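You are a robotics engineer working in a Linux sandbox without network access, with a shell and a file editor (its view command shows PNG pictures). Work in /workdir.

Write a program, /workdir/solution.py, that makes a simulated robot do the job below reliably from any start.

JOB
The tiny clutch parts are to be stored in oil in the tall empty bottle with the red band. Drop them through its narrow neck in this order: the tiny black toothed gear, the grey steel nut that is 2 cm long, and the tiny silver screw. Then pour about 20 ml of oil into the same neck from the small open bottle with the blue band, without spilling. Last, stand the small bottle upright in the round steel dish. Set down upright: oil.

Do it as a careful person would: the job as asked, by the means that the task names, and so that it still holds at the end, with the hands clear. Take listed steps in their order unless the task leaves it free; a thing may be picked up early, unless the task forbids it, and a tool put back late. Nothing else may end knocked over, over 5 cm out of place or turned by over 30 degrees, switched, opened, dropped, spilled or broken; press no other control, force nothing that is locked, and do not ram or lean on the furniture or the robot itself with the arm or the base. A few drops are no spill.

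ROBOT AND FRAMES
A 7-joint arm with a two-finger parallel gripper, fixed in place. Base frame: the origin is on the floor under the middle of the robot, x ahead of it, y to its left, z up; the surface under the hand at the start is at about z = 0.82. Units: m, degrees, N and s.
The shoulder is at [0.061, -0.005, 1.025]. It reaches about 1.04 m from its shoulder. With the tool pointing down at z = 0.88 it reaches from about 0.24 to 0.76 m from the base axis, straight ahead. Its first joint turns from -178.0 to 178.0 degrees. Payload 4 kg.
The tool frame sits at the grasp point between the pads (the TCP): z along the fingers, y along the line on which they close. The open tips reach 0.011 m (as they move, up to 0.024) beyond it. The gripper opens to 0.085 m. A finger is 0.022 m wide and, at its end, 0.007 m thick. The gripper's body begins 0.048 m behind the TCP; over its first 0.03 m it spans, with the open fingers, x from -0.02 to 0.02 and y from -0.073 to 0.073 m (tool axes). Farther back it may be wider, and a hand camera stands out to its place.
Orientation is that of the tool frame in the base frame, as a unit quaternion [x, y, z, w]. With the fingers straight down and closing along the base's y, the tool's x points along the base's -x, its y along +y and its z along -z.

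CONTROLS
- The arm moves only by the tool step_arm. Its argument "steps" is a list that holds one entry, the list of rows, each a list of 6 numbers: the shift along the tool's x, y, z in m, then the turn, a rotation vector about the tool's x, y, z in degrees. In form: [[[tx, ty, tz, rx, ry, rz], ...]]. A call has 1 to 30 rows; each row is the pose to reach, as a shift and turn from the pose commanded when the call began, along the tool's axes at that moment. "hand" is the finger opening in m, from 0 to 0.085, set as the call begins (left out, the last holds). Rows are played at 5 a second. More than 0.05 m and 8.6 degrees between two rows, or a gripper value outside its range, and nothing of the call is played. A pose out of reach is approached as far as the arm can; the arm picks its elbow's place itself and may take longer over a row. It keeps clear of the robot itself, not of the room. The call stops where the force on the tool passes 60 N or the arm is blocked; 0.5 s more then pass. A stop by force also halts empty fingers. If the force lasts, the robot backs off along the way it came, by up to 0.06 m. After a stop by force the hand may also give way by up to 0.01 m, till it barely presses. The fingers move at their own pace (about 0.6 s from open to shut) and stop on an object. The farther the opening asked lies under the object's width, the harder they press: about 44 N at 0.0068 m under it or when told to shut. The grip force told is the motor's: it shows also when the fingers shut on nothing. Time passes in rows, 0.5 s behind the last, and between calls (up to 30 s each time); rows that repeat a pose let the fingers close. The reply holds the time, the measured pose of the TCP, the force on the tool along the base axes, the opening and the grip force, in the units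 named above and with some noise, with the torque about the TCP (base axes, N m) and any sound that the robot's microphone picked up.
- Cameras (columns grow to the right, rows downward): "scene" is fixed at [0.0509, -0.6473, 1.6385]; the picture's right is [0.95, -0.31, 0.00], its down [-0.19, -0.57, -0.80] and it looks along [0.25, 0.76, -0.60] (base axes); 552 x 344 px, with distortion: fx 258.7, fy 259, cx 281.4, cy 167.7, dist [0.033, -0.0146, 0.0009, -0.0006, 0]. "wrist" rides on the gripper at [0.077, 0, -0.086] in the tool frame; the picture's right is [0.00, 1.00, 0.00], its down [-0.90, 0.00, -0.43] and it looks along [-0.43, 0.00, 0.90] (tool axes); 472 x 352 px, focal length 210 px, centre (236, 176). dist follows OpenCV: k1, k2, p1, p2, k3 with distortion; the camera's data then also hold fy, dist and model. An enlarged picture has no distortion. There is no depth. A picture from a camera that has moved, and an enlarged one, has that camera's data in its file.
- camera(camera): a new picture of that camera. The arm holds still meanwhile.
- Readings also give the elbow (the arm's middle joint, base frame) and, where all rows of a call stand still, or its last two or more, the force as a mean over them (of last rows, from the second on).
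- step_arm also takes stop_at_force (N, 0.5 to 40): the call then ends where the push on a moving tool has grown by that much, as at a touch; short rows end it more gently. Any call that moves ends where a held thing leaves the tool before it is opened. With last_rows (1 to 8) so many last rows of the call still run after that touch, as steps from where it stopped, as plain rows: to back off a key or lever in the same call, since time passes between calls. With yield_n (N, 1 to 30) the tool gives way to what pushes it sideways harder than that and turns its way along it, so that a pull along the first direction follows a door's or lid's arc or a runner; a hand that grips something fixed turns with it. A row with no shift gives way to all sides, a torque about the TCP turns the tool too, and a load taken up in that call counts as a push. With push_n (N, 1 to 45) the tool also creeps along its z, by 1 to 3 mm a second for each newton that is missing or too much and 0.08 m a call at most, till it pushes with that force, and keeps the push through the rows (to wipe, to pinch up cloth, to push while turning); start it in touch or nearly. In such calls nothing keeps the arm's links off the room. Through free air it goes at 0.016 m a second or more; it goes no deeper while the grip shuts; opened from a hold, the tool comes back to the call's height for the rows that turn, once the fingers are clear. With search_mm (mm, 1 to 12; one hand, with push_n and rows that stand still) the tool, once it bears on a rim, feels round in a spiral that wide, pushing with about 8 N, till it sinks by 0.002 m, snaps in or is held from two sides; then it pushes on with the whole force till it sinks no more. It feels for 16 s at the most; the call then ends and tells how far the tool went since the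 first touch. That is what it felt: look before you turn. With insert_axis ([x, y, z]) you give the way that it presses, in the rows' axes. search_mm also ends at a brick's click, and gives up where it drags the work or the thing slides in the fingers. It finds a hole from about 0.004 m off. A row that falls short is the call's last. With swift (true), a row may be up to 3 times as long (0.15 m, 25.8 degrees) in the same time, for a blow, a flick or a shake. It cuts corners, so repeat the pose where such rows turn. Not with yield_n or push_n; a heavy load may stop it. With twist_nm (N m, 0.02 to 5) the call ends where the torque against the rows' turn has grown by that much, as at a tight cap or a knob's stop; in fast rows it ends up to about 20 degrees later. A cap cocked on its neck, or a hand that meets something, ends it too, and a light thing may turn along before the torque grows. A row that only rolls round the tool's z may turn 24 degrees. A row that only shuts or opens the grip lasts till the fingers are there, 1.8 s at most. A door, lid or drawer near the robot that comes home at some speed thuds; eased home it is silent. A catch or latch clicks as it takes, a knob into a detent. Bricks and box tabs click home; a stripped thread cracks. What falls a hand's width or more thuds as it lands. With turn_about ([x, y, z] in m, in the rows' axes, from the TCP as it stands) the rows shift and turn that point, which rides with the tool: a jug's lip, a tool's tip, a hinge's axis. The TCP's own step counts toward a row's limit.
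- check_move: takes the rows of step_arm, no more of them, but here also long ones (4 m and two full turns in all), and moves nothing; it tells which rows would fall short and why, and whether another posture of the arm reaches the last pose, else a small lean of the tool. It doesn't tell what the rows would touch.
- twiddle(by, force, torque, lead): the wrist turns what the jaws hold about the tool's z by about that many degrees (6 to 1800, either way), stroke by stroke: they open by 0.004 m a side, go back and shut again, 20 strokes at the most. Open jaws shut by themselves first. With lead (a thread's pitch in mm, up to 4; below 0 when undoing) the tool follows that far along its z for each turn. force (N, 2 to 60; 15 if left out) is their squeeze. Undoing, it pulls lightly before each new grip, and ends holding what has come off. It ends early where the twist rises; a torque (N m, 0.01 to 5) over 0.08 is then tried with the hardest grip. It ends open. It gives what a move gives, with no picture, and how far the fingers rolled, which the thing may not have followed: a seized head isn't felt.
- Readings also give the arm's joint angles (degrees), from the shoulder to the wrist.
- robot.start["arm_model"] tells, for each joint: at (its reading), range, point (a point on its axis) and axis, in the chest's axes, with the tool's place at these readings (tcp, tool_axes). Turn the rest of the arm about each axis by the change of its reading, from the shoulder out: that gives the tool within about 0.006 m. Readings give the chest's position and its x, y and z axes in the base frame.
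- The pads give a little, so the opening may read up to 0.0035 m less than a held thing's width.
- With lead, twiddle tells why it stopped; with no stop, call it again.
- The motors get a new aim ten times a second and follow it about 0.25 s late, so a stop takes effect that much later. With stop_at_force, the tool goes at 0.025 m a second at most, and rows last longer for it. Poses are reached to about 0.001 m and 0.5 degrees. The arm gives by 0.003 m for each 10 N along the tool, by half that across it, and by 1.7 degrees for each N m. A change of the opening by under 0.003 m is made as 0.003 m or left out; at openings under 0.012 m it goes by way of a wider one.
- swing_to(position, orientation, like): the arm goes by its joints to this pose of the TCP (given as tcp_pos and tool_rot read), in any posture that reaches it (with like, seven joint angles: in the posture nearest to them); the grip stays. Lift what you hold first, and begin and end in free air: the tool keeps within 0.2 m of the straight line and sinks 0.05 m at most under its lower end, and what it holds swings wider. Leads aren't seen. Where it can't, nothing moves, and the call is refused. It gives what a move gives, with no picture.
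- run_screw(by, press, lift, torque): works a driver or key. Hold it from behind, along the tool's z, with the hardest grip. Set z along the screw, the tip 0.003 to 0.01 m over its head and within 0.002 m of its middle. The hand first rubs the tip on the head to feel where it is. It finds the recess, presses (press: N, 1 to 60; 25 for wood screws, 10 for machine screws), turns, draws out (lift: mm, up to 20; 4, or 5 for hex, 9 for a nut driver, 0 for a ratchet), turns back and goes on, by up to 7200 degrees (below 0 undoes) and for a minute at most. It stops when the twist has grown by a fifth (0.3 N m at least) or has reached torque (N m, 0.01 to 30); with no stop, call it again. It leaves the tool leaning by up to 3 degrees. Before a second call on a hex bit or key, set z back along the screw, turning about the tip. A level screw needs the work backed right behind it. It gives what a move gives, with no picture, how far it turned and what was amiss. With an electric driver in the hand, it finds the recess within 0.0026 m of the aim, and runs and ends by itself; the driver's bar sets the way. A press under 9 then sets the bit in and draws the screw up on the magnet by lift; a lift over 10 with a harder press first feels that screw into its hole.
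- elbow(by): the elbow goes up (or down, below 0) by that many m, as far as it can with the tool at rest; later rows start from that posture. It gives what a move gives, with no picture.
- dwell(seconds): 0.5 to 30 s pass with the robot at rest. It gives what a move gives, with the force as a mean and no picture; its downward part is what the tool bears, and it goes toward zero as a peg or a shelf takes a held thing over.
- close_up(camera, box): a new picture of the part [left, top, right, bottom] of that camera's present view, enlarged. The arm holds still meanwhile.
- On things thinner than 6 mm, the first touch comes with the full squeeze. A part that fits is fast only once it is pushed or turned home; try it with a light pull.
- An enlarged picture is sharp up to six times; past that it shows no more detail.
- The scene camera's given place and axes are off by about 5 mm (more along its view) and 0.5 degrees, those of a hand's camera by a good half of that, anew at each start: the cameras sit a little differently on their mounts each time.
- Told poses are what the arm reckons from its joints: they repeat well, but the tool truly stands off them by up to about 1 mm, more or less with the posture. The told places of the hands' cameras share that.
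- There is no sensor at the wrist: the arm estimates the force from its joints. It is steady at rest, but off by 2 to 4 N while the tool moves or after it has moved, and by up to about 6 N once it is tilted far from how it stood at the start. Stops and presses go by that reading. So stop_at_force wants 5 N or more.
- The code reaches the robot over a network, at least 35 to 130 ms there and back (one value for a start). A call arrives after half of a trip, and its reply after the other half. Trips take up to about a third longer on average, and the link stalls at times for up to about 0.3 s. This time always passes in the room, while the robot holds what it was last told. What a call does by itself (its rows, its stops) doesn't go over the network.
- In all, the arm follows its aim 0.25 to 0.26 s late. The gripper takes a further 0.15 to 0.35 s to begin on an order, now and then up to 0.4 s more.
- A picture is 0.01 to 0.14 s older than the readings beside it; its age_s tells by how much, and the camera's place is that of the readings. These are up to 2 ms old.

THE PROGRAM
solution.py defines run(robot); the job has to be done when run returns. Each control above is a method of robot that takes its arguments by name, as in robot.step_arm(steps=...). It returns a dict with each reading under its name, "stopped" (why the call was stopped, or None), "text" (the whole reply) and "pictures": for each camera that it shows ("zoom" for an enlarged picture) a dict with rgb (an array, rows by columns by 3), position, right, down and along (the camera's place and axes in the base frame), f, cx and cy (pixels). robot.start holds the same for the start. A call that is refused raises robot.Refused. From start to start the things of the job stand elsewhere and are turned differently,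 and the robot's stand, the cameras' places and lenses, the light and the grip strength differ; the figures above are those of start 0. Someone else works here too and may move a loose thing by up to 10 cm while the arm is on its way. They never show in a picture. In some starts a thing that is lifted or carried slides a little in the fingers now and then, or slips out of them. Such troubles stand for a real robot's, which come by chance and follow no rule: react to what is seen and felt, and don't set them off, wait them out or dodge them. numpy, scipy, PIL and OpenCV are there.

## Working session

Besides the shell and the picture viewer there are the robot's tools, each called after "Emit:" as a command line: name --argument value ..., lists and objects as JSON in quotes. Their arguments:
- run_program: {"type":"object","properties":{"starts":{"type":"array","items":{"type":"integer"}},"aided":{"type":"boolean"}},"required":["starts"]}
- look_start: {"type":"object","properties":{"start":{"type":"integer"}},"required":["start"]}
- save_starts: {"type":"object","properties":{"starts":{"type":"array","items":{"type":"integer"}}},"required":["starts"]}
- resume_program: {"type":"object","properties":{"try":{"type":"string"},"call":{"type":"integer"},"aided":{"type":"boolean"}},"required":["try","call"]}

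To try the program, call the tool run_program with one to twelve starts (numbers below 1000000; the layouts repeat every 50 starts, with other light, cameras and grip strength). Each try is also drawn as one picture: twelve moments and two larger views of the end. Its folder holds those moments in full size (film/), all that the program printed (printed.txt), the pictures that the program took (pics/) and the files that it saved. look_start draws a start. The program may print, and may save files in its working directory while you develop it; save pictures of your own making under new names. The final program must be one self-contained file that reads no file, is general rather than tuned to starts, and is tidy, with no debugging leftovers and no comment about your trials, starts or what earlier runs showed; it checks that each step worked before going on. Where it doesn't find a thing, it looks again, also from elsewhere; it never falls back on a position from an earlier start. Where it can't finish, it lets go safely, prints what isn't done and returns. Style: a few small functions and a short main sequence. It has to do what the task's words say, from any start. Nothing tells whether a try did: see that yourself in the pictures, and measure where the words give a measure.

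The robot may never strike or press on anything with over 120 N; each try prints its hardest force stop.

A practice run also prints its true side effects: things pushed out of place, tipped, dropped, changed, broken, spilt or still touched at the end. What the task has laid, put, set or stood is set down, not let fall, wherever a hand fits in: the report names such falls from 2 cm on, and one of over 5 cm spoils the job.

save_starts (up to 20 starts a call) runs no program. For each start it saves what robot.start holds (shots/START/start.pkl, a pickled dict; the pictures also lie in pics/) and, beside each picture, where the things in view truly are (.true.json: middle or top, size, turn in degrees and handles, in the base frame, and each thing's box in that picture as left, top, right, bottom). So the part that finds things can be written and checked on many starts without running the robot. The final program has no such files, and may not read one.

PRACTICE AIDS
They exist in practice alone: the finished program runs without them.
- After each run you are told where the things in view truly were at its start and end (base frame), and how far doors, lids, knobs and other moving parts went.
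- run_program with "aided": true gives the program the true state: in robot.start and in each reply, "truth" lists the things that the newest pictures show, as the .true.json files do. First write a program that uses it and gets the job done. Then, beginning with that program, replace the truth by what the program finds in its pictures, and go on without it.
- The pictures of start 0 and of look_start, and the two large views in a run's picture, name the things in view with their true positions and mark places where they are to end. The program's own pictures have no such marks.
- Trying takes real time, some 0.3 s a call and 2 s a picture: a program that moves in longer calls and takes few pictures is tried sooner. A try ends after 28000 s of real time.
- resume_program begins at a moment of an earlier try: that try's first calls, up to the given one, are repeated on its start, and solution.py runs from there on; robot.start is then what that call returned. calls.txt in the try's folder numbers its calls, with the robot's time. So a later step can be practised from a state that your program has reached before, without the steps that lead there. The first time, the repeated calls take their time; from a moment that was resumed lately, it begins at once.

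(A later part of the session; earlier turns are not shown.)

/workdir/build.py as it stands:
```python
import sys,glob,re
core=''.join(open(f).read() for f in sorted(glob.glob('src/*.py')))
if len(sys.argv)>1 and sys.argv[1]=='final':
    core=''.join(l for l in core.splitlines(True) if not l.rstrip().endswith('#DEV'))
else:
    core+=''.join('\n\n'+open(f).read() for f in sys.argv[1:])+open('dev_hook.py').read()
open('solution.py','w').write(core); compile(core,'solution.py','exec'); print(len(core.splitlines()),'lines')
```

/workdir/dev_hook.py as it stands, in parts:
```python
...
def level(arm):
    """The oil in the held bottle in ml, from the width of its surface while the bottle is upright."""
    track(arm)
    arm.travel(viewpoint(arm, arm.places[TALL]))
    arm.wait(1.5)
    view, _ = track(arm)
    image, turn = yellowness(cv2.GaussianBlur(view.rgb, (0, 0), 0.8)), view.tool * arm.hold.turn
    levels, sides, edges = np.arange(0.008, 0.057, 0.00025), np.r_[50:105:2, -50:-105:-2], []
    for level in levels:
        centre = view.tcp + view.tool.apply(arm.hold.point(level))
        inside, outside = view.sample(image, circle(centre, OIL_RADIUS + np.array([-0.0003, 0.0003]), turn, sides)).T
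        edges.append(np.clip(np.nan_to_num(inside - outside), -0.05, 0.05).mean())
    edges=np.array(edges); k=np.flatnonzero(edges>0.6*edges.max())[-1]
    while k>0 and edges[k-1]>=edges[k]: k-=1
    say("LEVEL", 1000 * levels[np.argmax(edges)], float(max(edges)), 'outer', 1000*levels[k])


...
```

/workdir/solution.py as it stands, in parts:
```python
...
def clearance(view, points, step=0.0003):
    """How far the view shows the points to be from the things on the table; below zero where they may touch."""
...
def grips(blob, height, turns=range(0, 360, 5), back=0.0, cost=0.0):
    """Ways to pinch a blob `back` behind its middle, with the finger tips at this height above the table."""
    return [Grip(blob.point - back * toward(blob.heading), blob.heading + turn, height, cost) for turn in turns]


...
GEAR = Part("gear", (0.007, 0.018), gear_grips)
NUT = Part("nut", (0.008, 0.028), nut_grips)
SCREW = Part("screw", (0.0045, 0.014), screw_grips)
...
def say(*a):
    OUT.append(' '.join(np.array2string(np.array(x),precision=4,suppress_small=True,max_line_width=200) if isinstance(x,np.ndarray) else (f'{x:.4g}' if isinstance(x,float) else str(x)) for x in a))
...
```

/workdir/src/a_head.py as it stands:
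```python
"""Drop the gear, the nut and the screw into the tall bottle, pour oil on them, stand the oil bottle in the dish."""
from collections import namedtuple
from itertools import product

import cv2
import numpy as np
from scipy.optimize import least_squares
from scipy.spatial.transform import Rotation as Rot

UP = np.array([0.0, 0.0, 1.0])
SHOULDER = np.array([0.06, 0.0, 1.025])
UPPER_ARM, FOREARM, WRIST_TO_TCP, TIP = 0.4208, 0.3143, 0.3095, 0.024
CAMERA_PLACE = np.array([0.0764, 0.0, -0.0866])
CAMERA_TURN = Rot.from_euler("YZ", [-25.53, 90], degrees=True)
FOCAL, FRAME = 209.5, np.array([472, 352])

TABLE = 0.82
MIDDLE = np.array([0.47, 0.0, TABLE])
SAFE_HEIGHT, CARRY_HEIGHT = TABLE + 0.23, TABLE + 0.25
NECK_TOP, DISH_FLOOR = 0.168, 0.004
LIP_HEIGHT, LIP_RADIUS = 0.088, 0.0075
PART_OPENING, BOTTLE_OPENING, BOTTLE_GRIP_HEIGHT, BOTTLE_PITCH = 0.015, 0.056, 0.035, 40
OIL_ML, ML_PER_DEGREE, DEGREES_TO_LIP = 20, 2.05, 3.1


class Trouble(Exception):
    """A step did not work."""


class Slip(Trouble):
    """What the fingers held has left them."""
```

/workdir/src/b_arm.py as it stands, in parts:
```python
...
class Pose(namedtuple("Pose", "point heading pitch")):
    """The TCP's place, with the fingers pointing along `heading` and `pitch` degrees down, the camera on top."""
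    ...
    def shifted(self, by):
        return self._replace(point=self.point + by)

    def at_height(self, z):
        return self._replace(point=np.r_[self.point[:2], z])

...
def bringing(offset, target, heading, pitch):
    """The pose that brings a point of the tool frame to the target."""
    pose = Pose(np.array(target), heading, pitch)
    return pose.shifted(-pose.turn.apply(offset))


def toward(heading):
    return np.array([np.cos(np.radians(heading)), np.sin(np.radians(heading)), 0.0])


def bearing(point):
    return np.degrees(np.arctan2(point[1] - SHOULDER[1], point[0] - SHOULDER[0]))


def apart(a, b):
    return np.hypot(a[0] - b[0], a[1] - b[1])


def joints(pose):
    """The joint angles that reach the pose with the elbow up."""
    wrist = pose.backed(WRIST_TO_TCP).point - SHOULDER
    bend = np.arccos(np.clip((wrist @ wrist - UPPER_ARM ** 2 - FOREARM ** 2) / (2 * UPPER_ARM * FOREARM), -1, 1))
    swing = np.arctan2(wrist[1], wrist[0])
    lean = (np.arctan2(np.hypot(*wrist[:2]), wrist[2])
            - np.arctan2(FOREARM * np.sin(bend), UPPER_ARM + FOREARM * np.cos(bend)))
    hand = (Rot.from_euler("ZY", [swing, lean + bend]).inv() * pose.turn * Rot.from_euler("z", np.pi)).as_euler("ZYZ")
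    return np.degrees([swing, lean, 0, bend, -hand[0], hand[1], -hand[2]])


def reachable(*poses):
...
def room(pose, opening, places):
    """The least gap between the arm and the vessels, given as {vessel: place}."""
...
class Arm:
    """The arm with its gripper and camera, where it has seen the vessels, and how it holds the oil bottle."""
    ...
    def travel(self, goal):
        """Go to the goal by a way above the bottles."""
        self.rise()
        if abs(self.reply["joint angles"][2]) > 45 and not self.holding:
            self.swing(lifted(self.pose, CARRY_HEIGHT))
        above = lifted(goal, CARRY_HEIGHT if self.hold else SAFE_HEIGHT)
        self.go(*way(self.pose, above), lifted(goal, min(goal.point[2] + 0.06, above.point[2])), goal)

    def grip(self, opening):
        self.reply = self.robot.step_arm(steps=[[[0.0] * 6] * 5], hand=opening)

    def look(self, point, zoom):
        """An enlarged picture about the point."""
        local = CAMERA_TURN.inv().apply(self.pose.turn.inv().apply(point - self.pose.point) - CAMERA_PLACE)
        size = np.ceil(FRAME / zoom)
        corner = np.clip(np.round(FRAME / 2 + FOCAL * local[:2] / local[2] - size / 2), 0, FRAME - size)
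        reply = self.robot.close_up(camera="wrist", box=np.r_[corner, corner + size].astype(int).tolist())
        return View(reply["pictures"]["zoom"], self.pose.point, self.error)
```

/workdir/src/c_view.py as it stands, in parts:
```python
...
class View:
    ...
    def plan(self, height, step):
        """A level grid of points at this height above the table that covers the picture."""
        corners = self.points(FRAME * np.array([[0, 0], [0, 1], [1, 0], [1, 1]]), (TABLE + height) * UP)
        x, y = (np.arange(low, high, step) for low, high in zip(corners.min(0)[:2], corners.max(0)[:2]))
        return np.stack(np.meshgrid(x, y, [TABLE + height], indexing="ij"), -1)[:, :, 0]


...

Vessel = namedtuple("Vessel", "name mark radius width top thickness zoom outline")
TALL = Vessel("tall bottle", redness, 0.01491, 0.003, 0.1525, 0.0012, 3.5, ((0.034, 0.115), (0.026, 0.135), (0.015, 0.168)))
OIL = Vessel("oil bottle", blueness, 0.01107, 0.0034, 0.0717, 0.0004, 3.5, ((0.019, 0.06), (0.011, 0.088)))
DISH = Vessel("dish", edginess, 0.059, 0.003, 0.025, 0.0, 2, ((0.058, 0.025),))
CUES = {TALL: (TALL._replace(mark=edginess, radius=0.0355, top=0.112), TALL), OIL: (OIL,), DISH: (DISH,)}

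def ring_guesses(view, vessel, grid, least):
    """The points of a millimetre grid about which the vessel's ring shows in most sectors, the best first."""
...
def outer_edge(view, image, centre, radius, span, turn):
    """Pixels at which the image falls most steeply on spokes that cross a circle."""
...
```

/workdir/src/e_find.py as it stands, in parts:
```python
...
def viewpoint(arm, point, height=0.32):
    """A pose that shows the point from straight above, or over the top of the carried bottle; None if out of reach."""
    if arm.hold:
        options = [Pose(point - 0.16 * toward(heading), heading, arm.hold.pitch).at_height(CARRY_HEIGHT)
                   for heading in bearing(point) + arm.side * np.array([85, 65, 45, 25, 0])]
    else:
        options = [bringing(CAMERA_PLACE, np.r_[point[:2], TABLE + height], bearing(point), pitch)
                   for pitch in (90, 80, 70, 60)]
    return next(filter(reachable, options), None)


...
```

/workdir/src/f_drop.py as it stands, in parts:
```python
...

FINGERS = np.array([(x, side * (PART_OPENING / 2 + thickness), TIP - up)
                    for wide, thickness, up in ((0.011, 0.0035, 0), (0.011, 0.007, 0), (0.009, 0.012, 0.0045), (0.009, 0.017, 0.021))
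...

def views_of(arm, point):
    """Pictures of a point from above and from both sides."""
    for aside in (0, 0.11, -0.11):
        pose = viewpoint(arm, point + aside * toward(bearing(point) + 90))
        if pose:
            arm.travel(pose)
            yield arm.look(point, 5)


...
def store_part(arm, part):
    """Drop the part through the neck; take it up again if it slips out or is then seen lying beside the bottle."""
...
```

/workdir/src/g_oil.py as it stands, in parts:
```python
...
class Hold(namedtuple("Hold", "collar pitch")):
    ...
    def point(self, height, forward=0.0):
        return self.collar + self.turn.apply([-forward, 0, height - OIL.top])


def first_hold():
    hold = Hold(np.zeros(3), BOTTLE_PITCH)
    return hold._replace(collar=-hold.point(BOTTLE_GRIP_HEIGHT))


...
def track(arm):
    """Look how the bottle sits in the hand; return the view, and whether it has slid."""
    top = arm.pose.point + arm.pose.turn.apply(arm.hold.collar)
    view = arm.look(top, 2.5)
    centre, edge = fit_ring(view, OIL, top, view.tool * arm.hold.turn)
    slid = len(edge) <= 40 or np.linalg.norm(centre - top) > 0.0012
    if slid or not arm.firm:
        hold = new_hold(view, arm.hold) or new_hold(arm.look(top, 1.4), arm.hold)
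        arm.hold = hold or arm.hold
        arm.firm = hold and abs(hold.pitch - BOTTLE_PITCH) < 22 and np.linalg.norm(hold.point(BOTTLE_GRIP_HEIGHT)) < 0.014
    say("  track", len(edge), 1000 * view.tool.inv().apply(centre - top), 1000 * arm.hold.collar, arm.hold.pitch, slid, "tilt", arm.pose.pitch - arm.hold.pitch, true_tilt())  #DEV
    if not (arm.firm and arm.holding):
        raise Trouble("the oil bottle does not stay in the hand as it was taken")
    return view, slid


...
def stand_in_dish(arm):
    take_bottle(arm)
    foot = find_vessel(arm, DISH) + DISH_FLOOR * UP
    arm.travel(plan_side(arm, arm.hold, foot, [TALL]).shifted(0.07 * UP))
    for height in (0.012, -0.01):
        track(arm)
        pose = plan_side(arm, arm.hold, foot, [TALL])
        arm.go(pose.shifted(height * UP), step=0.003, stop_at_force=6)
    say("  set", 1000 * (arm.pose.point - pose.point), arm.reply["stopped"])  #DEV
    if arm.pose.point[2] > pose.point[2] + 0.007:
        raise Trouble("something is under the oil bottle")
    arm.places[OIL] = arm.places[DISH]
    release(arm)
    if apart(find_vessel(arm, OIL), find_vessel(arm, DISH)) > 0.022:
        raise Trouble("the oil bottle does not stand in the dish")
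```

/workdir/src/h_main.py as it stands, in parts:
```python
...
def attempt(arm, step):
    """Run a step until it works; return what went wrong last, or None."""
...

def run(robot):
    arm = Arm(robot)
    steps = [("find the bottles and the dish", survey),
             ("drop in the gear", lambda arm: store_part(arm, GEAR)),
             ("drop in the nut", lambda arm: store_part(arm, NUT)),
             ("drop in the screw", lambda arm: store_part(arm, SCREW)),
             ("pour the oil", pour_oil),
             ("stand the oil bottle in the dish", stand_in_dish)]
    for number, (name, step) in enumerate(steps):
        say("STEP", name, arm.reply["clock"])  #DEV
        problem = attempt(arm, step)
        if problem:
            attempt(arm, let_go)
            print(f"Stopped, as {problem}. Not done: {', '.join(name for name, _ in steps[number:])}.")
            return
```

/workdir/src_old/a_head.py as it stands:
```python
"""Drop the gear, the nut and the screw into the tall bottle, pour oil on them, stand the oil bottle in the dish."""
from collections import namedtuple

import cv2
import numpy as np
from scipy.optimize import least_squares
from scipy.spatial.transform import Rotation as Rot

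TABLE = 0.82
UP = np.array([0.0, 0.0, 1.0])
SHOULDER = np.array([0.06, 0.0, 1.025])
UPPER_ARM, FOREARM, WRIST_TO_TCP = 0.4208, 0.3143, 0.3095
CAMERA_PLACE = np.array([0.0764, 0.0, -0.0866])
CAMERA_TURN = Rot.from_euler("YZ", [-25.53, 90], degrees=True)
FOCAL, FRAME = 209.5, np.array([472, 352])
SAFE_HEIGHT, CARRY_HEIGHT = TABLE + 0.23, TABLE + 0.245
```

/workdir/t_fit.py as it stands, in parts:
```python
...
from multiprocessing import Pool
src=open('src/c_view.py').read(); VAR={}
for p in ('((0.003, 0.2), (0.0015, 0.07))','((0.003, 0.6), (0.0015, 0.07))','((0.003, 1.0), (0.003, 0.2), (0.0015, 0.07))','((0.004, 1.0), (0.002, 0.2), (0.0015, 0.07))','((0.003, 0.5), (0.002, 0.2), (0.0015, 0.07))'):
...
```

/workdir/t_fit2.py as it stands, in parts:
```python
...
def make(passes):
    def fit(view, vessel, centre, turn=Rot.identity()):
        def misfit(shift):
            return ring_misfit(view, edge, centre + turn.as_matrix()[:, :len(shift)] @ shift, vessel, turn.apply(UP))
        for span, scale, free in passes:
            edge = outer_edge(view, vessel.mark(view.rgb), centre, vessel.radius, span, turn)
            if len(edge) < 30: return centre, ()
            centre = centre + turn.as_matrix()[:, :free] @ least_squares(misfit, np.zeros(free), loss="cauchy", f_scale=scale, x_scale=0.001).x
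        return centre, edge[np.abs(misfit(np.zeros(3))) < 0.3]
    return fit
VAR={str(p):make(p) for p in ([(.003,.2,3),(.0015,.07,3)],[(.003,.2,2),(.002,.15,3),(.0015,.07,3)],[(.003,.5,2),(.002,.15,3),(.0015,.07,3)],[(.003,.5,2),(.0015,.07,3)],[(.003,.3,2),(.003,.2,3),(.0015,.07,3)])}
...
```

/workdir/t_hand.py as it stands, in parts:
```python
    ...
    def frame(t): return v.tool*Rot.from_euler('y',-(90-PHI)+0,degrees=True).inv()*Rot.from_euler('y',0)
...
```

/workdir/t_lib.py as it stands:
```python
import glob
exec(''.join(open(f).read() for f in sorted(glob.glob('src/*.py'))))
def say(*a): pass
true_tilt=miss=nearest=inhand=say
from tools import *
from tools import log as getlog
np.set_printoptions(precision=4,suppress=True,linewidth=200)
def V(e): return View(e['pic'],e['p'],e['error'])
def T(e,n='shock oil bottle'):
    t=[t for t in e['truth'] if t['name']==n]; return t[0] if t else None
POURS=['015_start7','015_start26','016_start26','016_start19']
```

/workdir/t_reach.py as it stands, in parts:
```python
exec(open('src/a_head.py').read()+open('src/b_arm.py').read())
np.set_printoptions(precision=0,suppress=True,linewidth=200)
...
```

```bash
cd /workdir && python - <<'E'
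def sub(f,a,b):
    s=open(f).read(); assert s.count(a)==1,(f,a,s.count(a)); open(f,'w').write(s.replace(a,b))
sub('src/e_find.py','''        options = [Pose(point - 0.16 * toward(heading), heading, arm.hold.pitch).at_height(CARRY_HEIGHT)
                   for heading in bearing(point) + arm.side * np.array([85, 65, 45, 25, 0])]
''','''        options = [Pose(point - 0.2 * toward(heading), heading, BOTTLE_PITCH).at_height(CARRY_HEIGHT)
                   for heading in bearing(point) + arm.side * np.arange(85, -86, -17)
                   if apart(point - 0.1 * toward(heading), arm.places[TALL]) > 0.085]
''')
sub('src/e_find.py','''    """A pose that shows the point from straight above, or over the top of the carried bottle; None if out of reach."""''',
'''    """A pose that shows the point from above, or over the carried bottle and past the tall one; None if out of reach."""''')
sub('src/g_oil.py','> 0.022:','> 0.03:')
sub('src/a_head.py','20, 2.05, 3.1','20, 2.05, 3.35')
sub('dev_hook.py','''    arm.travel(viewpoint(arm, arm.places[TALL]))
''','''    arm.travel(viewpoint(arm, arm.places[TALL])._replace(pitch=arm.hold.pitch))
''')
E
cat > t_vp.py <<'E'
from t_lib import *
import collections
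rng=np.random.default_rng(0); C=collections.Counter()
class A: pass
for k in range(1500):
    a=A(); a.hold=first_hold(); a.side=rng.choice([-1,1])
    T_=np.r_[rng.uniform(0.27,0.56),rng.uniform(-0.3,0.25),TABLE]; D=np.r_[rng.uniform(0.42,0.68),rng.uniform(-0.53,-0.02),TABLE]
    if apart(T_,D)<0.1: continue
    a.places={TALL:T_}
    for n,p in (('T',T_),('D',D)):
        v=viewpoint(a,p); C[n,None if v is None else round((v.heading-bearing(p))*a.side)]+=1
        if v is None: print(n,p,T_,a.side)
print(sorted(C.items(),key=str))
E
python t_vp.py | tail -20
```

```text
[(('D', -17), 9), (('D', -34), 4), (('D', 17), 11), (('D', 34), 9), (('D', 51), 123), (('D', 68), 1006), (('D', 85), 251), (('T', 68), 169), (('T', 85), 1244)]
```

```bash
cd /workdir && python build.py; grep -h -B3 -A5 "screw was not caught" runs/031_*/log.txt | grep -v "False\|sight" | cut -c1-150; grep -h "gripped screw" runs/031_*/log.txt runs/027_*/log.txt runs/030_*/log.txt
```

```text
969 lines
  pinch 87.35 90 0 0.008218 0.03004
  gripped screw 0.0056 4.6 [ 0.2593 -0.795   0.7   ] [-0.3, -0.7, 2.8]
  trouble the screw was not caught
  blob screw [0.6293 0.0667] 9 6.2 [1.82 0.02 1.03] True clutch screw 1.0
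  pinch 85.35 90 0 0.0081 0.03007
  gripped screw 0.0044 19.9 [ 0.1575 -0.3083  0.8   ] [-0.1, -0.2, 1.7]
--
  pinch 21.4 90 0 0.007491 0.05603
  gripped screw 0.0058 4.4 [0.0104 0.3022 0.7   ] [-2.1, -1.5, 3.1]
  trouble the screw was not caught
  blob screw [ 0.5519 -0.0371] 9.5 5.6 [1.27 0.05 1.11] True clutch screw 0.1
  pinch 18.07 90 0 0.00809 0.05695
  gripped screw 0.0048 23.2 [0.8609 0.3916 1.3   ] [-2.4, 0.4, 1.7]
  gripped screw 0.0047 28.6 [ 1.1331 -0.5722  0.1   ] [-0.4, -0.7, 1.5]
  gripped screw 0.0057 34.8 [-0.2714 -0.2694  1.    ] [0.2, -0.8, 0.9]
  gripped screw 0.0056 4.6 [ 0.2593 -0.795   0.7   ] [-0.3, -0.7, 2.8]
  gripped screw 0.0044 19.9 [ 0.1575 -0.3083  0.8   ] [-0.1, -0.2, 1.7]
  gripped screw 0.0048 28.4 [-0.039   0.3427  0.2   ] [1.7, 2.0, -0.6]
  gripped screw 0.0047 35.9 [0.2916 0.2151 0.9   ] [0.4, 1.8, 3.2]
  gripped screw 0.0047 37.1 [0.616  0.2036 1.4   ] [-1.6, 0.8, 1.7]
  gripped screw 0.0054 38.1 [-0.2133 -0.2615  1.1   ] [-0.1, 0.2, 1.7]
  gripped screw 0.0048 23.2 [-0.1472  0.8246  0.3   ] [-2.3, -1.5, 2.1]
  gripped screw 0.0058 4.4 [0.0104 0.3022 0.7   ] [-2.1, -1.5, 3.1]
  gripped screw 0.0048 23.2 [0.8609 0.3916 1.3   ] [-2.4, 0.4, 1.7]
  gripped screw 0.0056 36.6 [ 0.0377 -0.6004  1.4   ] [0.2, 1.6, 2.8]
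  gripped screw 0.0052 28.8 [ 0.6762 -0.2011  1.2   ] [1.0, -0.5, 4.7]
  gripped screw 0.0056 35.7 [-0.1032  0.4247  1.2   ] [-1.5, -1.9, 3.4]
  gripped screw 0.0048 38.9 [ 0.1039 -0.7354  1.2   ] [2.1, -0.3, 0.5]
  gripped screw 0.0048 40.4 [-0.1795 -1.4949  0.6   ] [-1.1, 0.7, 1.2]
  gripped screw 0.0056 35.9 [ 0.7931 -0.4228  1.    ] [0.2, -0.1, 2.8]
  gripped screw 0.0043 20.1 [0.7384 0.0176 0.9   ] [1.0, 0.9, 3.6]
  gripped screw 0.0048 28.2 [0.0552 0.2249 0.7   ] [1.2, -0.9, 4.0]
```

```bash
cd /workdir && python build.py final && awk 'length>120 {print FILENAME": "FNR": "length}' solution.py; python -m pyflakes solution.py 2>&1 | head; grep -n "say(\|DEV\|level(" solution.py; python - <<'E'
import ast
t=ast.parse(open('solution.py').read())
fs=[(n.end_lineno-n.lineno+1,n.name) for n in ast.walk(t) if isinstance(n,ast.FunctionDef)]
print(len(fs),sorted(fs)[::-1][:15])
names=[n.id for n in ast.walk(t) if isinstance(n,ast.Name)]+[n.attr for n in ast.walk(t) if isinstance(n,ast.Attribute)]
print([f for _,f in fs if f not in names])
import collections
c=collections.Counter(names); print([k for k,v in c.items() if v==1 and k.isupper()])
E
```

```text
872 lines
solution.py: 102: 122
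solution.py: 298: 124
solution.py: 344: 126
solution.py: 464: 121
solution.py: 485: 121
solution.py: 507: 121
solution.py: 537: 125
solution.py: 544: 130
solution.py: 565: 133
solution.py: 572: 123
solution.py: 577: 128
solution.py: 583: 122
solution.py: 708: 122
python3.13: No module named pyflakes
87 [(23, 'take_bottle'), (20, 'store_part'), (19, 'drop'), (18, 'play'), (17, 'plan_pinch'), (17, 'pick'), (17, 'blobs'), (16, 'find_vessel'), (15, 'things_mask'), (15, 'dose'), (14, 'stand_in_dish'), (14, 'search'), (14, 'run'), (14, 'ring_guesses'), (14, 'pour_oil')]
['run', '__init__', '__init__']
['MORPH_ELLIPSE', 'MORPH_CLOSE', 'INTER_LINEAR', 'MORPH_OPEN']
```

```bash
cd /workdir && awk 'length>120 {print FNR": "$0}' solution.py
```

```text
102:     reaches, angles = (np.linspace(f(start.point), f(goal.point), 7)[1:] for f in (lambda p: apart(p, SHOULDER), bearing))
298: TALL = Vessel("tall bottle", redness, 0.01491, 0.003, 0.1525, 0.0012, 3.5, ((0.034, 0.115), (0.026, 0.135), (0.015, 0.168)))
344:         edge, axes = outer_edge(view, vessel.mark(view.rgb), centre, vessel.radius, span, turn), turn.as_matrix()[:, :freedom]
464:     """A pose that shows the point from above, or over the carried bottle and past the tall one; None if out of reach."""
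485:                 if guess[0] > 0.23 and viewpoint(arm, guess) and sum(apart(guess, other) < 0.008 for other in tried) < 2:
507:         return [guess for cue in CUES[vessel] for guess in ring_guesses(view, cue, view.plan(cue.top, 0.001), least)[:2]]
537:             if part.grips(blob) and apart(blob.point, guess) < 0.008 and sum(apart(blob.point, p) < 0.004 for p in skip) < 4:
544:     for turn, back, height in ((0, 0, 0.33), (80, 0, 0.24), (80, 0.07, 0.24), (0, 0.07, 0.33), (-80, 0.07, 0.24), (-80, 0, 0.24)):
565:                     for wide, thickness, up in ((0.011, 0.0035, 0), (0.011, 0.007, 0), (0.009, 0.012, 0.0045), (0.009, 0.017, 0.021))
572:     for grip, lean, shift in product(part.grips(blob), (0, 3, -3, 7, -7, 14, -14, 21, -21), np.linspace(-0.006, 0.006, 7)):
577:         blocked = sum((toward(pose.heading) @ toward(p.heading)) ** 6 for p in arm.blocked if apart(p.point, pose.point) < 0.03)
583:         if gaps[k] > -0.001 and reachable(*poses) and min(room(pose, PART_OPENING, arm.places) for pose in poses) > 0.008:
708:         arm.firm = hold and abs(hold.pitch - BOTTLE_PITCH) < 22 and np.linalg.norm(hold.point(BOTTLE_GRIP_HEIGHT)) < 0.014
```

```bash
cd /workdir && python - <<'E'
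def sub(f,a,b):
    s=open(f).read(); assert s.count(a)==1,(f,a,s.count(a)); open(f,'w').write(s.replace(a,b))
f='src/a_head.py'
sub(f,'''"""Drop the gear, the nut and the screw into the tall bottle, pour oil on them, stand the oil bottle in the dish."""''',
'''"""Drop the gear, the nut and the screw into the tall bottle, pour oil on them, stand the oil bottle in the dish.

Everything is found with the wrist camera: the vessels by their rings, the parts by their size and look. The oil is
dosed by tilting on for a set angle after it shows in the small bottle's neck. Units are metres and degrees.
"""''')
sub(f,'UP = np.array([0.0, 0.0, 1.0])\n','# the robot\nUP = np.array([0.0, 0.0, 1.0])\n')
sub(f,'TABLE = 0.82\n','# the table, the things and how they are handled\nTABLE = 0.82\n')
f='src/b_arm.py'
sub(f,'''    reaches, angles = (np.linspace(f(start.point), f(goal.point), 7)[1:] for f in (lambda p: apart(p, SHOULDER), bearing))
''','''    reaches = np.linspace(apart(start.point, SHOULDER), apart(goal.point, SHOULDER), 7)[1:]
    angles = np.linspace(bearing(start.point), bearing(goal.point), 7)[1:]
''')
sub(f,'''def joints(pose):''','''def count_near(point, others, radius):
    return sum(apart(point, other) < radius for other in others)


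def joints(pose):''')
f='src/c_view.py'
sub(f,'''Vessel = namedtuple("Vessel", "name mark radius width top thickness zoom outline")
TALL = Vessel("tall bottle", redness, 0.01491, 0.003, 0.1525, 0.0012, 3.5, ((0.034, 0.115), (0.026, 0.135), (0.015, 0.168)))
''','''# how the ring shows, its measures, the zoom to see it with, and the vessel's outline as (radius, height) steps
Vessel = namedtuple("Vessel", "name mark radius width top thickness zoom outline")
TALL = Vessel("tall bottle", redness, 0.01491, 0.003, 0.1525, 0.0012, 3.5,
              ((0.034, 0.115), (0.026, 0.135), (0.015, NECK_TOP)))
''')
sub(f,"((0.019, 0.06), (0.011, 0.088))","((0.019, 0.06), (0.011, LIP_HEIGHT))")
sub(f,"CUES = {","# the rings that give each vessel away from afar\nCUES = {")
sub(f,'''        edge, axes = outer_edge(view, vessel.mark(view.rgb), centre, vessel.radius, span, turn), turn.as_matrix()[:, :freedom]
        if len(edge) < 30:
            return centre, ()
''','''        edge = outer_edge(view, vessel.mark(view.rgb), centre, vessel.radius, span, turn)
        if len(edge) < 30:
            return centre, ()
        axes = turn.as_matrix()[:, :freedom]
''')
f='src/e_find.py'
sub(f,'"""A pose that shows the point from above, or over the carried bottle and past the tall one; None if out of reach."""','"""A pose that shows the point from above, or past both bottles while one is carried; None if out of reach."""')
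sub(f,"sum(apart(guess, other) < 0.008 for other in tried) < 2","count_near(guess, tried, 0.008) < 2")
sub(f,'''        return [guess for cue in CUES[vessel] for guess in ring_guesses(view, cue, view.plan(cue.top, 0.001), least)[:2]]
''','''        for cue in CUES[vessel]:
            yield from ring_guesses(view, cue, view.plan(cue.top, 0.001), least)[:2]
''')
sub(f,"sum(apart(blob.point, p) < 0.004 for p in skip) < 4","count_near(blob.point, skip, 0.004) < 4")
sub(f,'''    for turn, back, height in ((0, 0, 0.33), (80, 0, 0.24), (80, 0.07, 0.24), (0, 0.07, 0.33), (-80, 0.07, 0.24), (-80, 0, 0.24)):
        heading = bearing(place) + turn
''','''    for turn, back in ((0, 0), (80, 0), (80, 0.07), (0, 0.07), (-80, 0.07), (-80, 0)):
        heading, height = bearing(place) + turn, 0.24 if turn else 0.33
''')
f='src/f_drop.py'
s=open(f).read()
a=s.index('FINGERS = '); b=s.index('def views_of')
s=s[:a]+'''# points on the outline of the opened fingers, in the tool frame
FINGERS = np.array([(x * wide, side * (PART_OPENING / 2 + thick), TIP - up)
                    for wide, thick, up in ((0.011, 0.0035, 0), (0.011, 0.007, 0), (0.009, 0.012, 0.0045),
                                            (0.009, 0.017, 0.021))
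                    for x in np.linspace(-1, 1, 9) for side in (-1, 1)])


def pinch(arm, grip, lean, shift):
    """A leaning pose with the grip's point `shift` off the finger tips' middle, that spot, and the pose's cost."""
    outward, spot = bearing(grip.point), np.array([shift, 0, TIP])
    turn = (grip.heading - outward + 180) % 360 - 180
    pose = bringing(spot, grip.point, outward + turn, 90 + lean)
    raised = TABLE - (pose.point + pose.turn.apply(FINGERS))[:, 2].min()
    blocked = sum((toward(pose.heading) @ toward(other.heading)) ** 6
                  for other in arm.blocked if apart(other.point, pose.point) < 0.03)
    cost = grip.cost + 0.15 * abs(shift) + 2 * raised + 1e-5 * abs(turn) + 1e-4 * abs(lean) + 0.004 * blocked
    return pose.shifted((raised + grip.height) * UP), spot, cost


def plan_pinch(arm, part, blob, views):
    """The pose that pinches the part clear of its neighbours, and the part's place in the tool frame."""
    choices = product(part.grips(blob), (0, 3, -3, 7, -7, 14, -14, 21, -21), np.linspace(-0.006, 0.006, 7))
    poses, spots, costs = zip(*(pinch(arm, *choice) for choice in choices))
    fingers = np.array([pose.point + pose.turn.apply(FINGERS) for pose in poses])
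    gaps = np.max([clearance(view, fingers) for view in views], axis=0).min(1)
    for k in np.argsort(costs - np.minimum(gaps, 0.003)):
        path = [poses[k].shifted(up * UP) for up in (0, 0.03, 0.06)]
        if gaps[k] > -0.001 and reachable(*path) and min(room(p, PART_OPENING, arm.places) for p in path) > 0.008:
            say("  pinch", path[0].heading, path[0].pitch, spots[k][0], float(gaps[k]), room(path[0], PART_OPENING, arm.places))  #DEV
            return poses[k], spots[k]
    raise Trouble(f"there is no room to take the {part.name}")


'''+s[b:]
open(f,'w').write(s)
f='src/g_oil.py'
sub(f,'''def first_hold():
''','''def is_firm(hold):
    return abs(hold.pitch - BOTTLE_PITCH) < 22 and np.linalg.norm(hold.point(BOTTLE_GRIP_HEIGHT)) < 0.014


def first_hold():
''')
sub(f,'''        arm.hold = hold or arm.hold
        arm.firm = hold and abs(hold.pitch - BOTTLE_PITCH) < 22 and np.linalg.norm(hold.point(BOTTLE_GRIP_HEIGHT)) < 0.014
''','''        arm.hold, arm.firm = hold or arm.hold, hold and is_firm(hold)
''')
f='src/h_main.py'
s=open(f).read()
a=s.index('def run')
s=s[:a]+'''def run(robot):
    arm = Arm(robot)
    steps = {"find the bottles and the dish": survey,
             "drop in the gear": lambda arm: store_part(arm, GEAR),
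             "drop in the nut": lambda arm: store_part(arm, NUT),
             "drop in the screw": lambda arm: store_part(arm, SCREW),
             "pour the oil": pour_oil,
             "stand the oil bottle in the dish": stand_in_dish}
    for number, step in enumerate(steps.values()):
        say("STEP", list(steps)[number], arm.reply["clock"])  #DEV
        problem = attempt(arm, step)
        if problem:
            attempt(arm, let_go)
            print(f"Stopped, as {problem}. Not done: {', '.join(list(steps)[number:])}.")
            return
'''
open(f,'w').write(s)
E
python build.py final && awk 'length>120 {print FNR": "$0}' solution.py; python -c "import solution"; python build.py
```

```text
899 lines
996 lines
```

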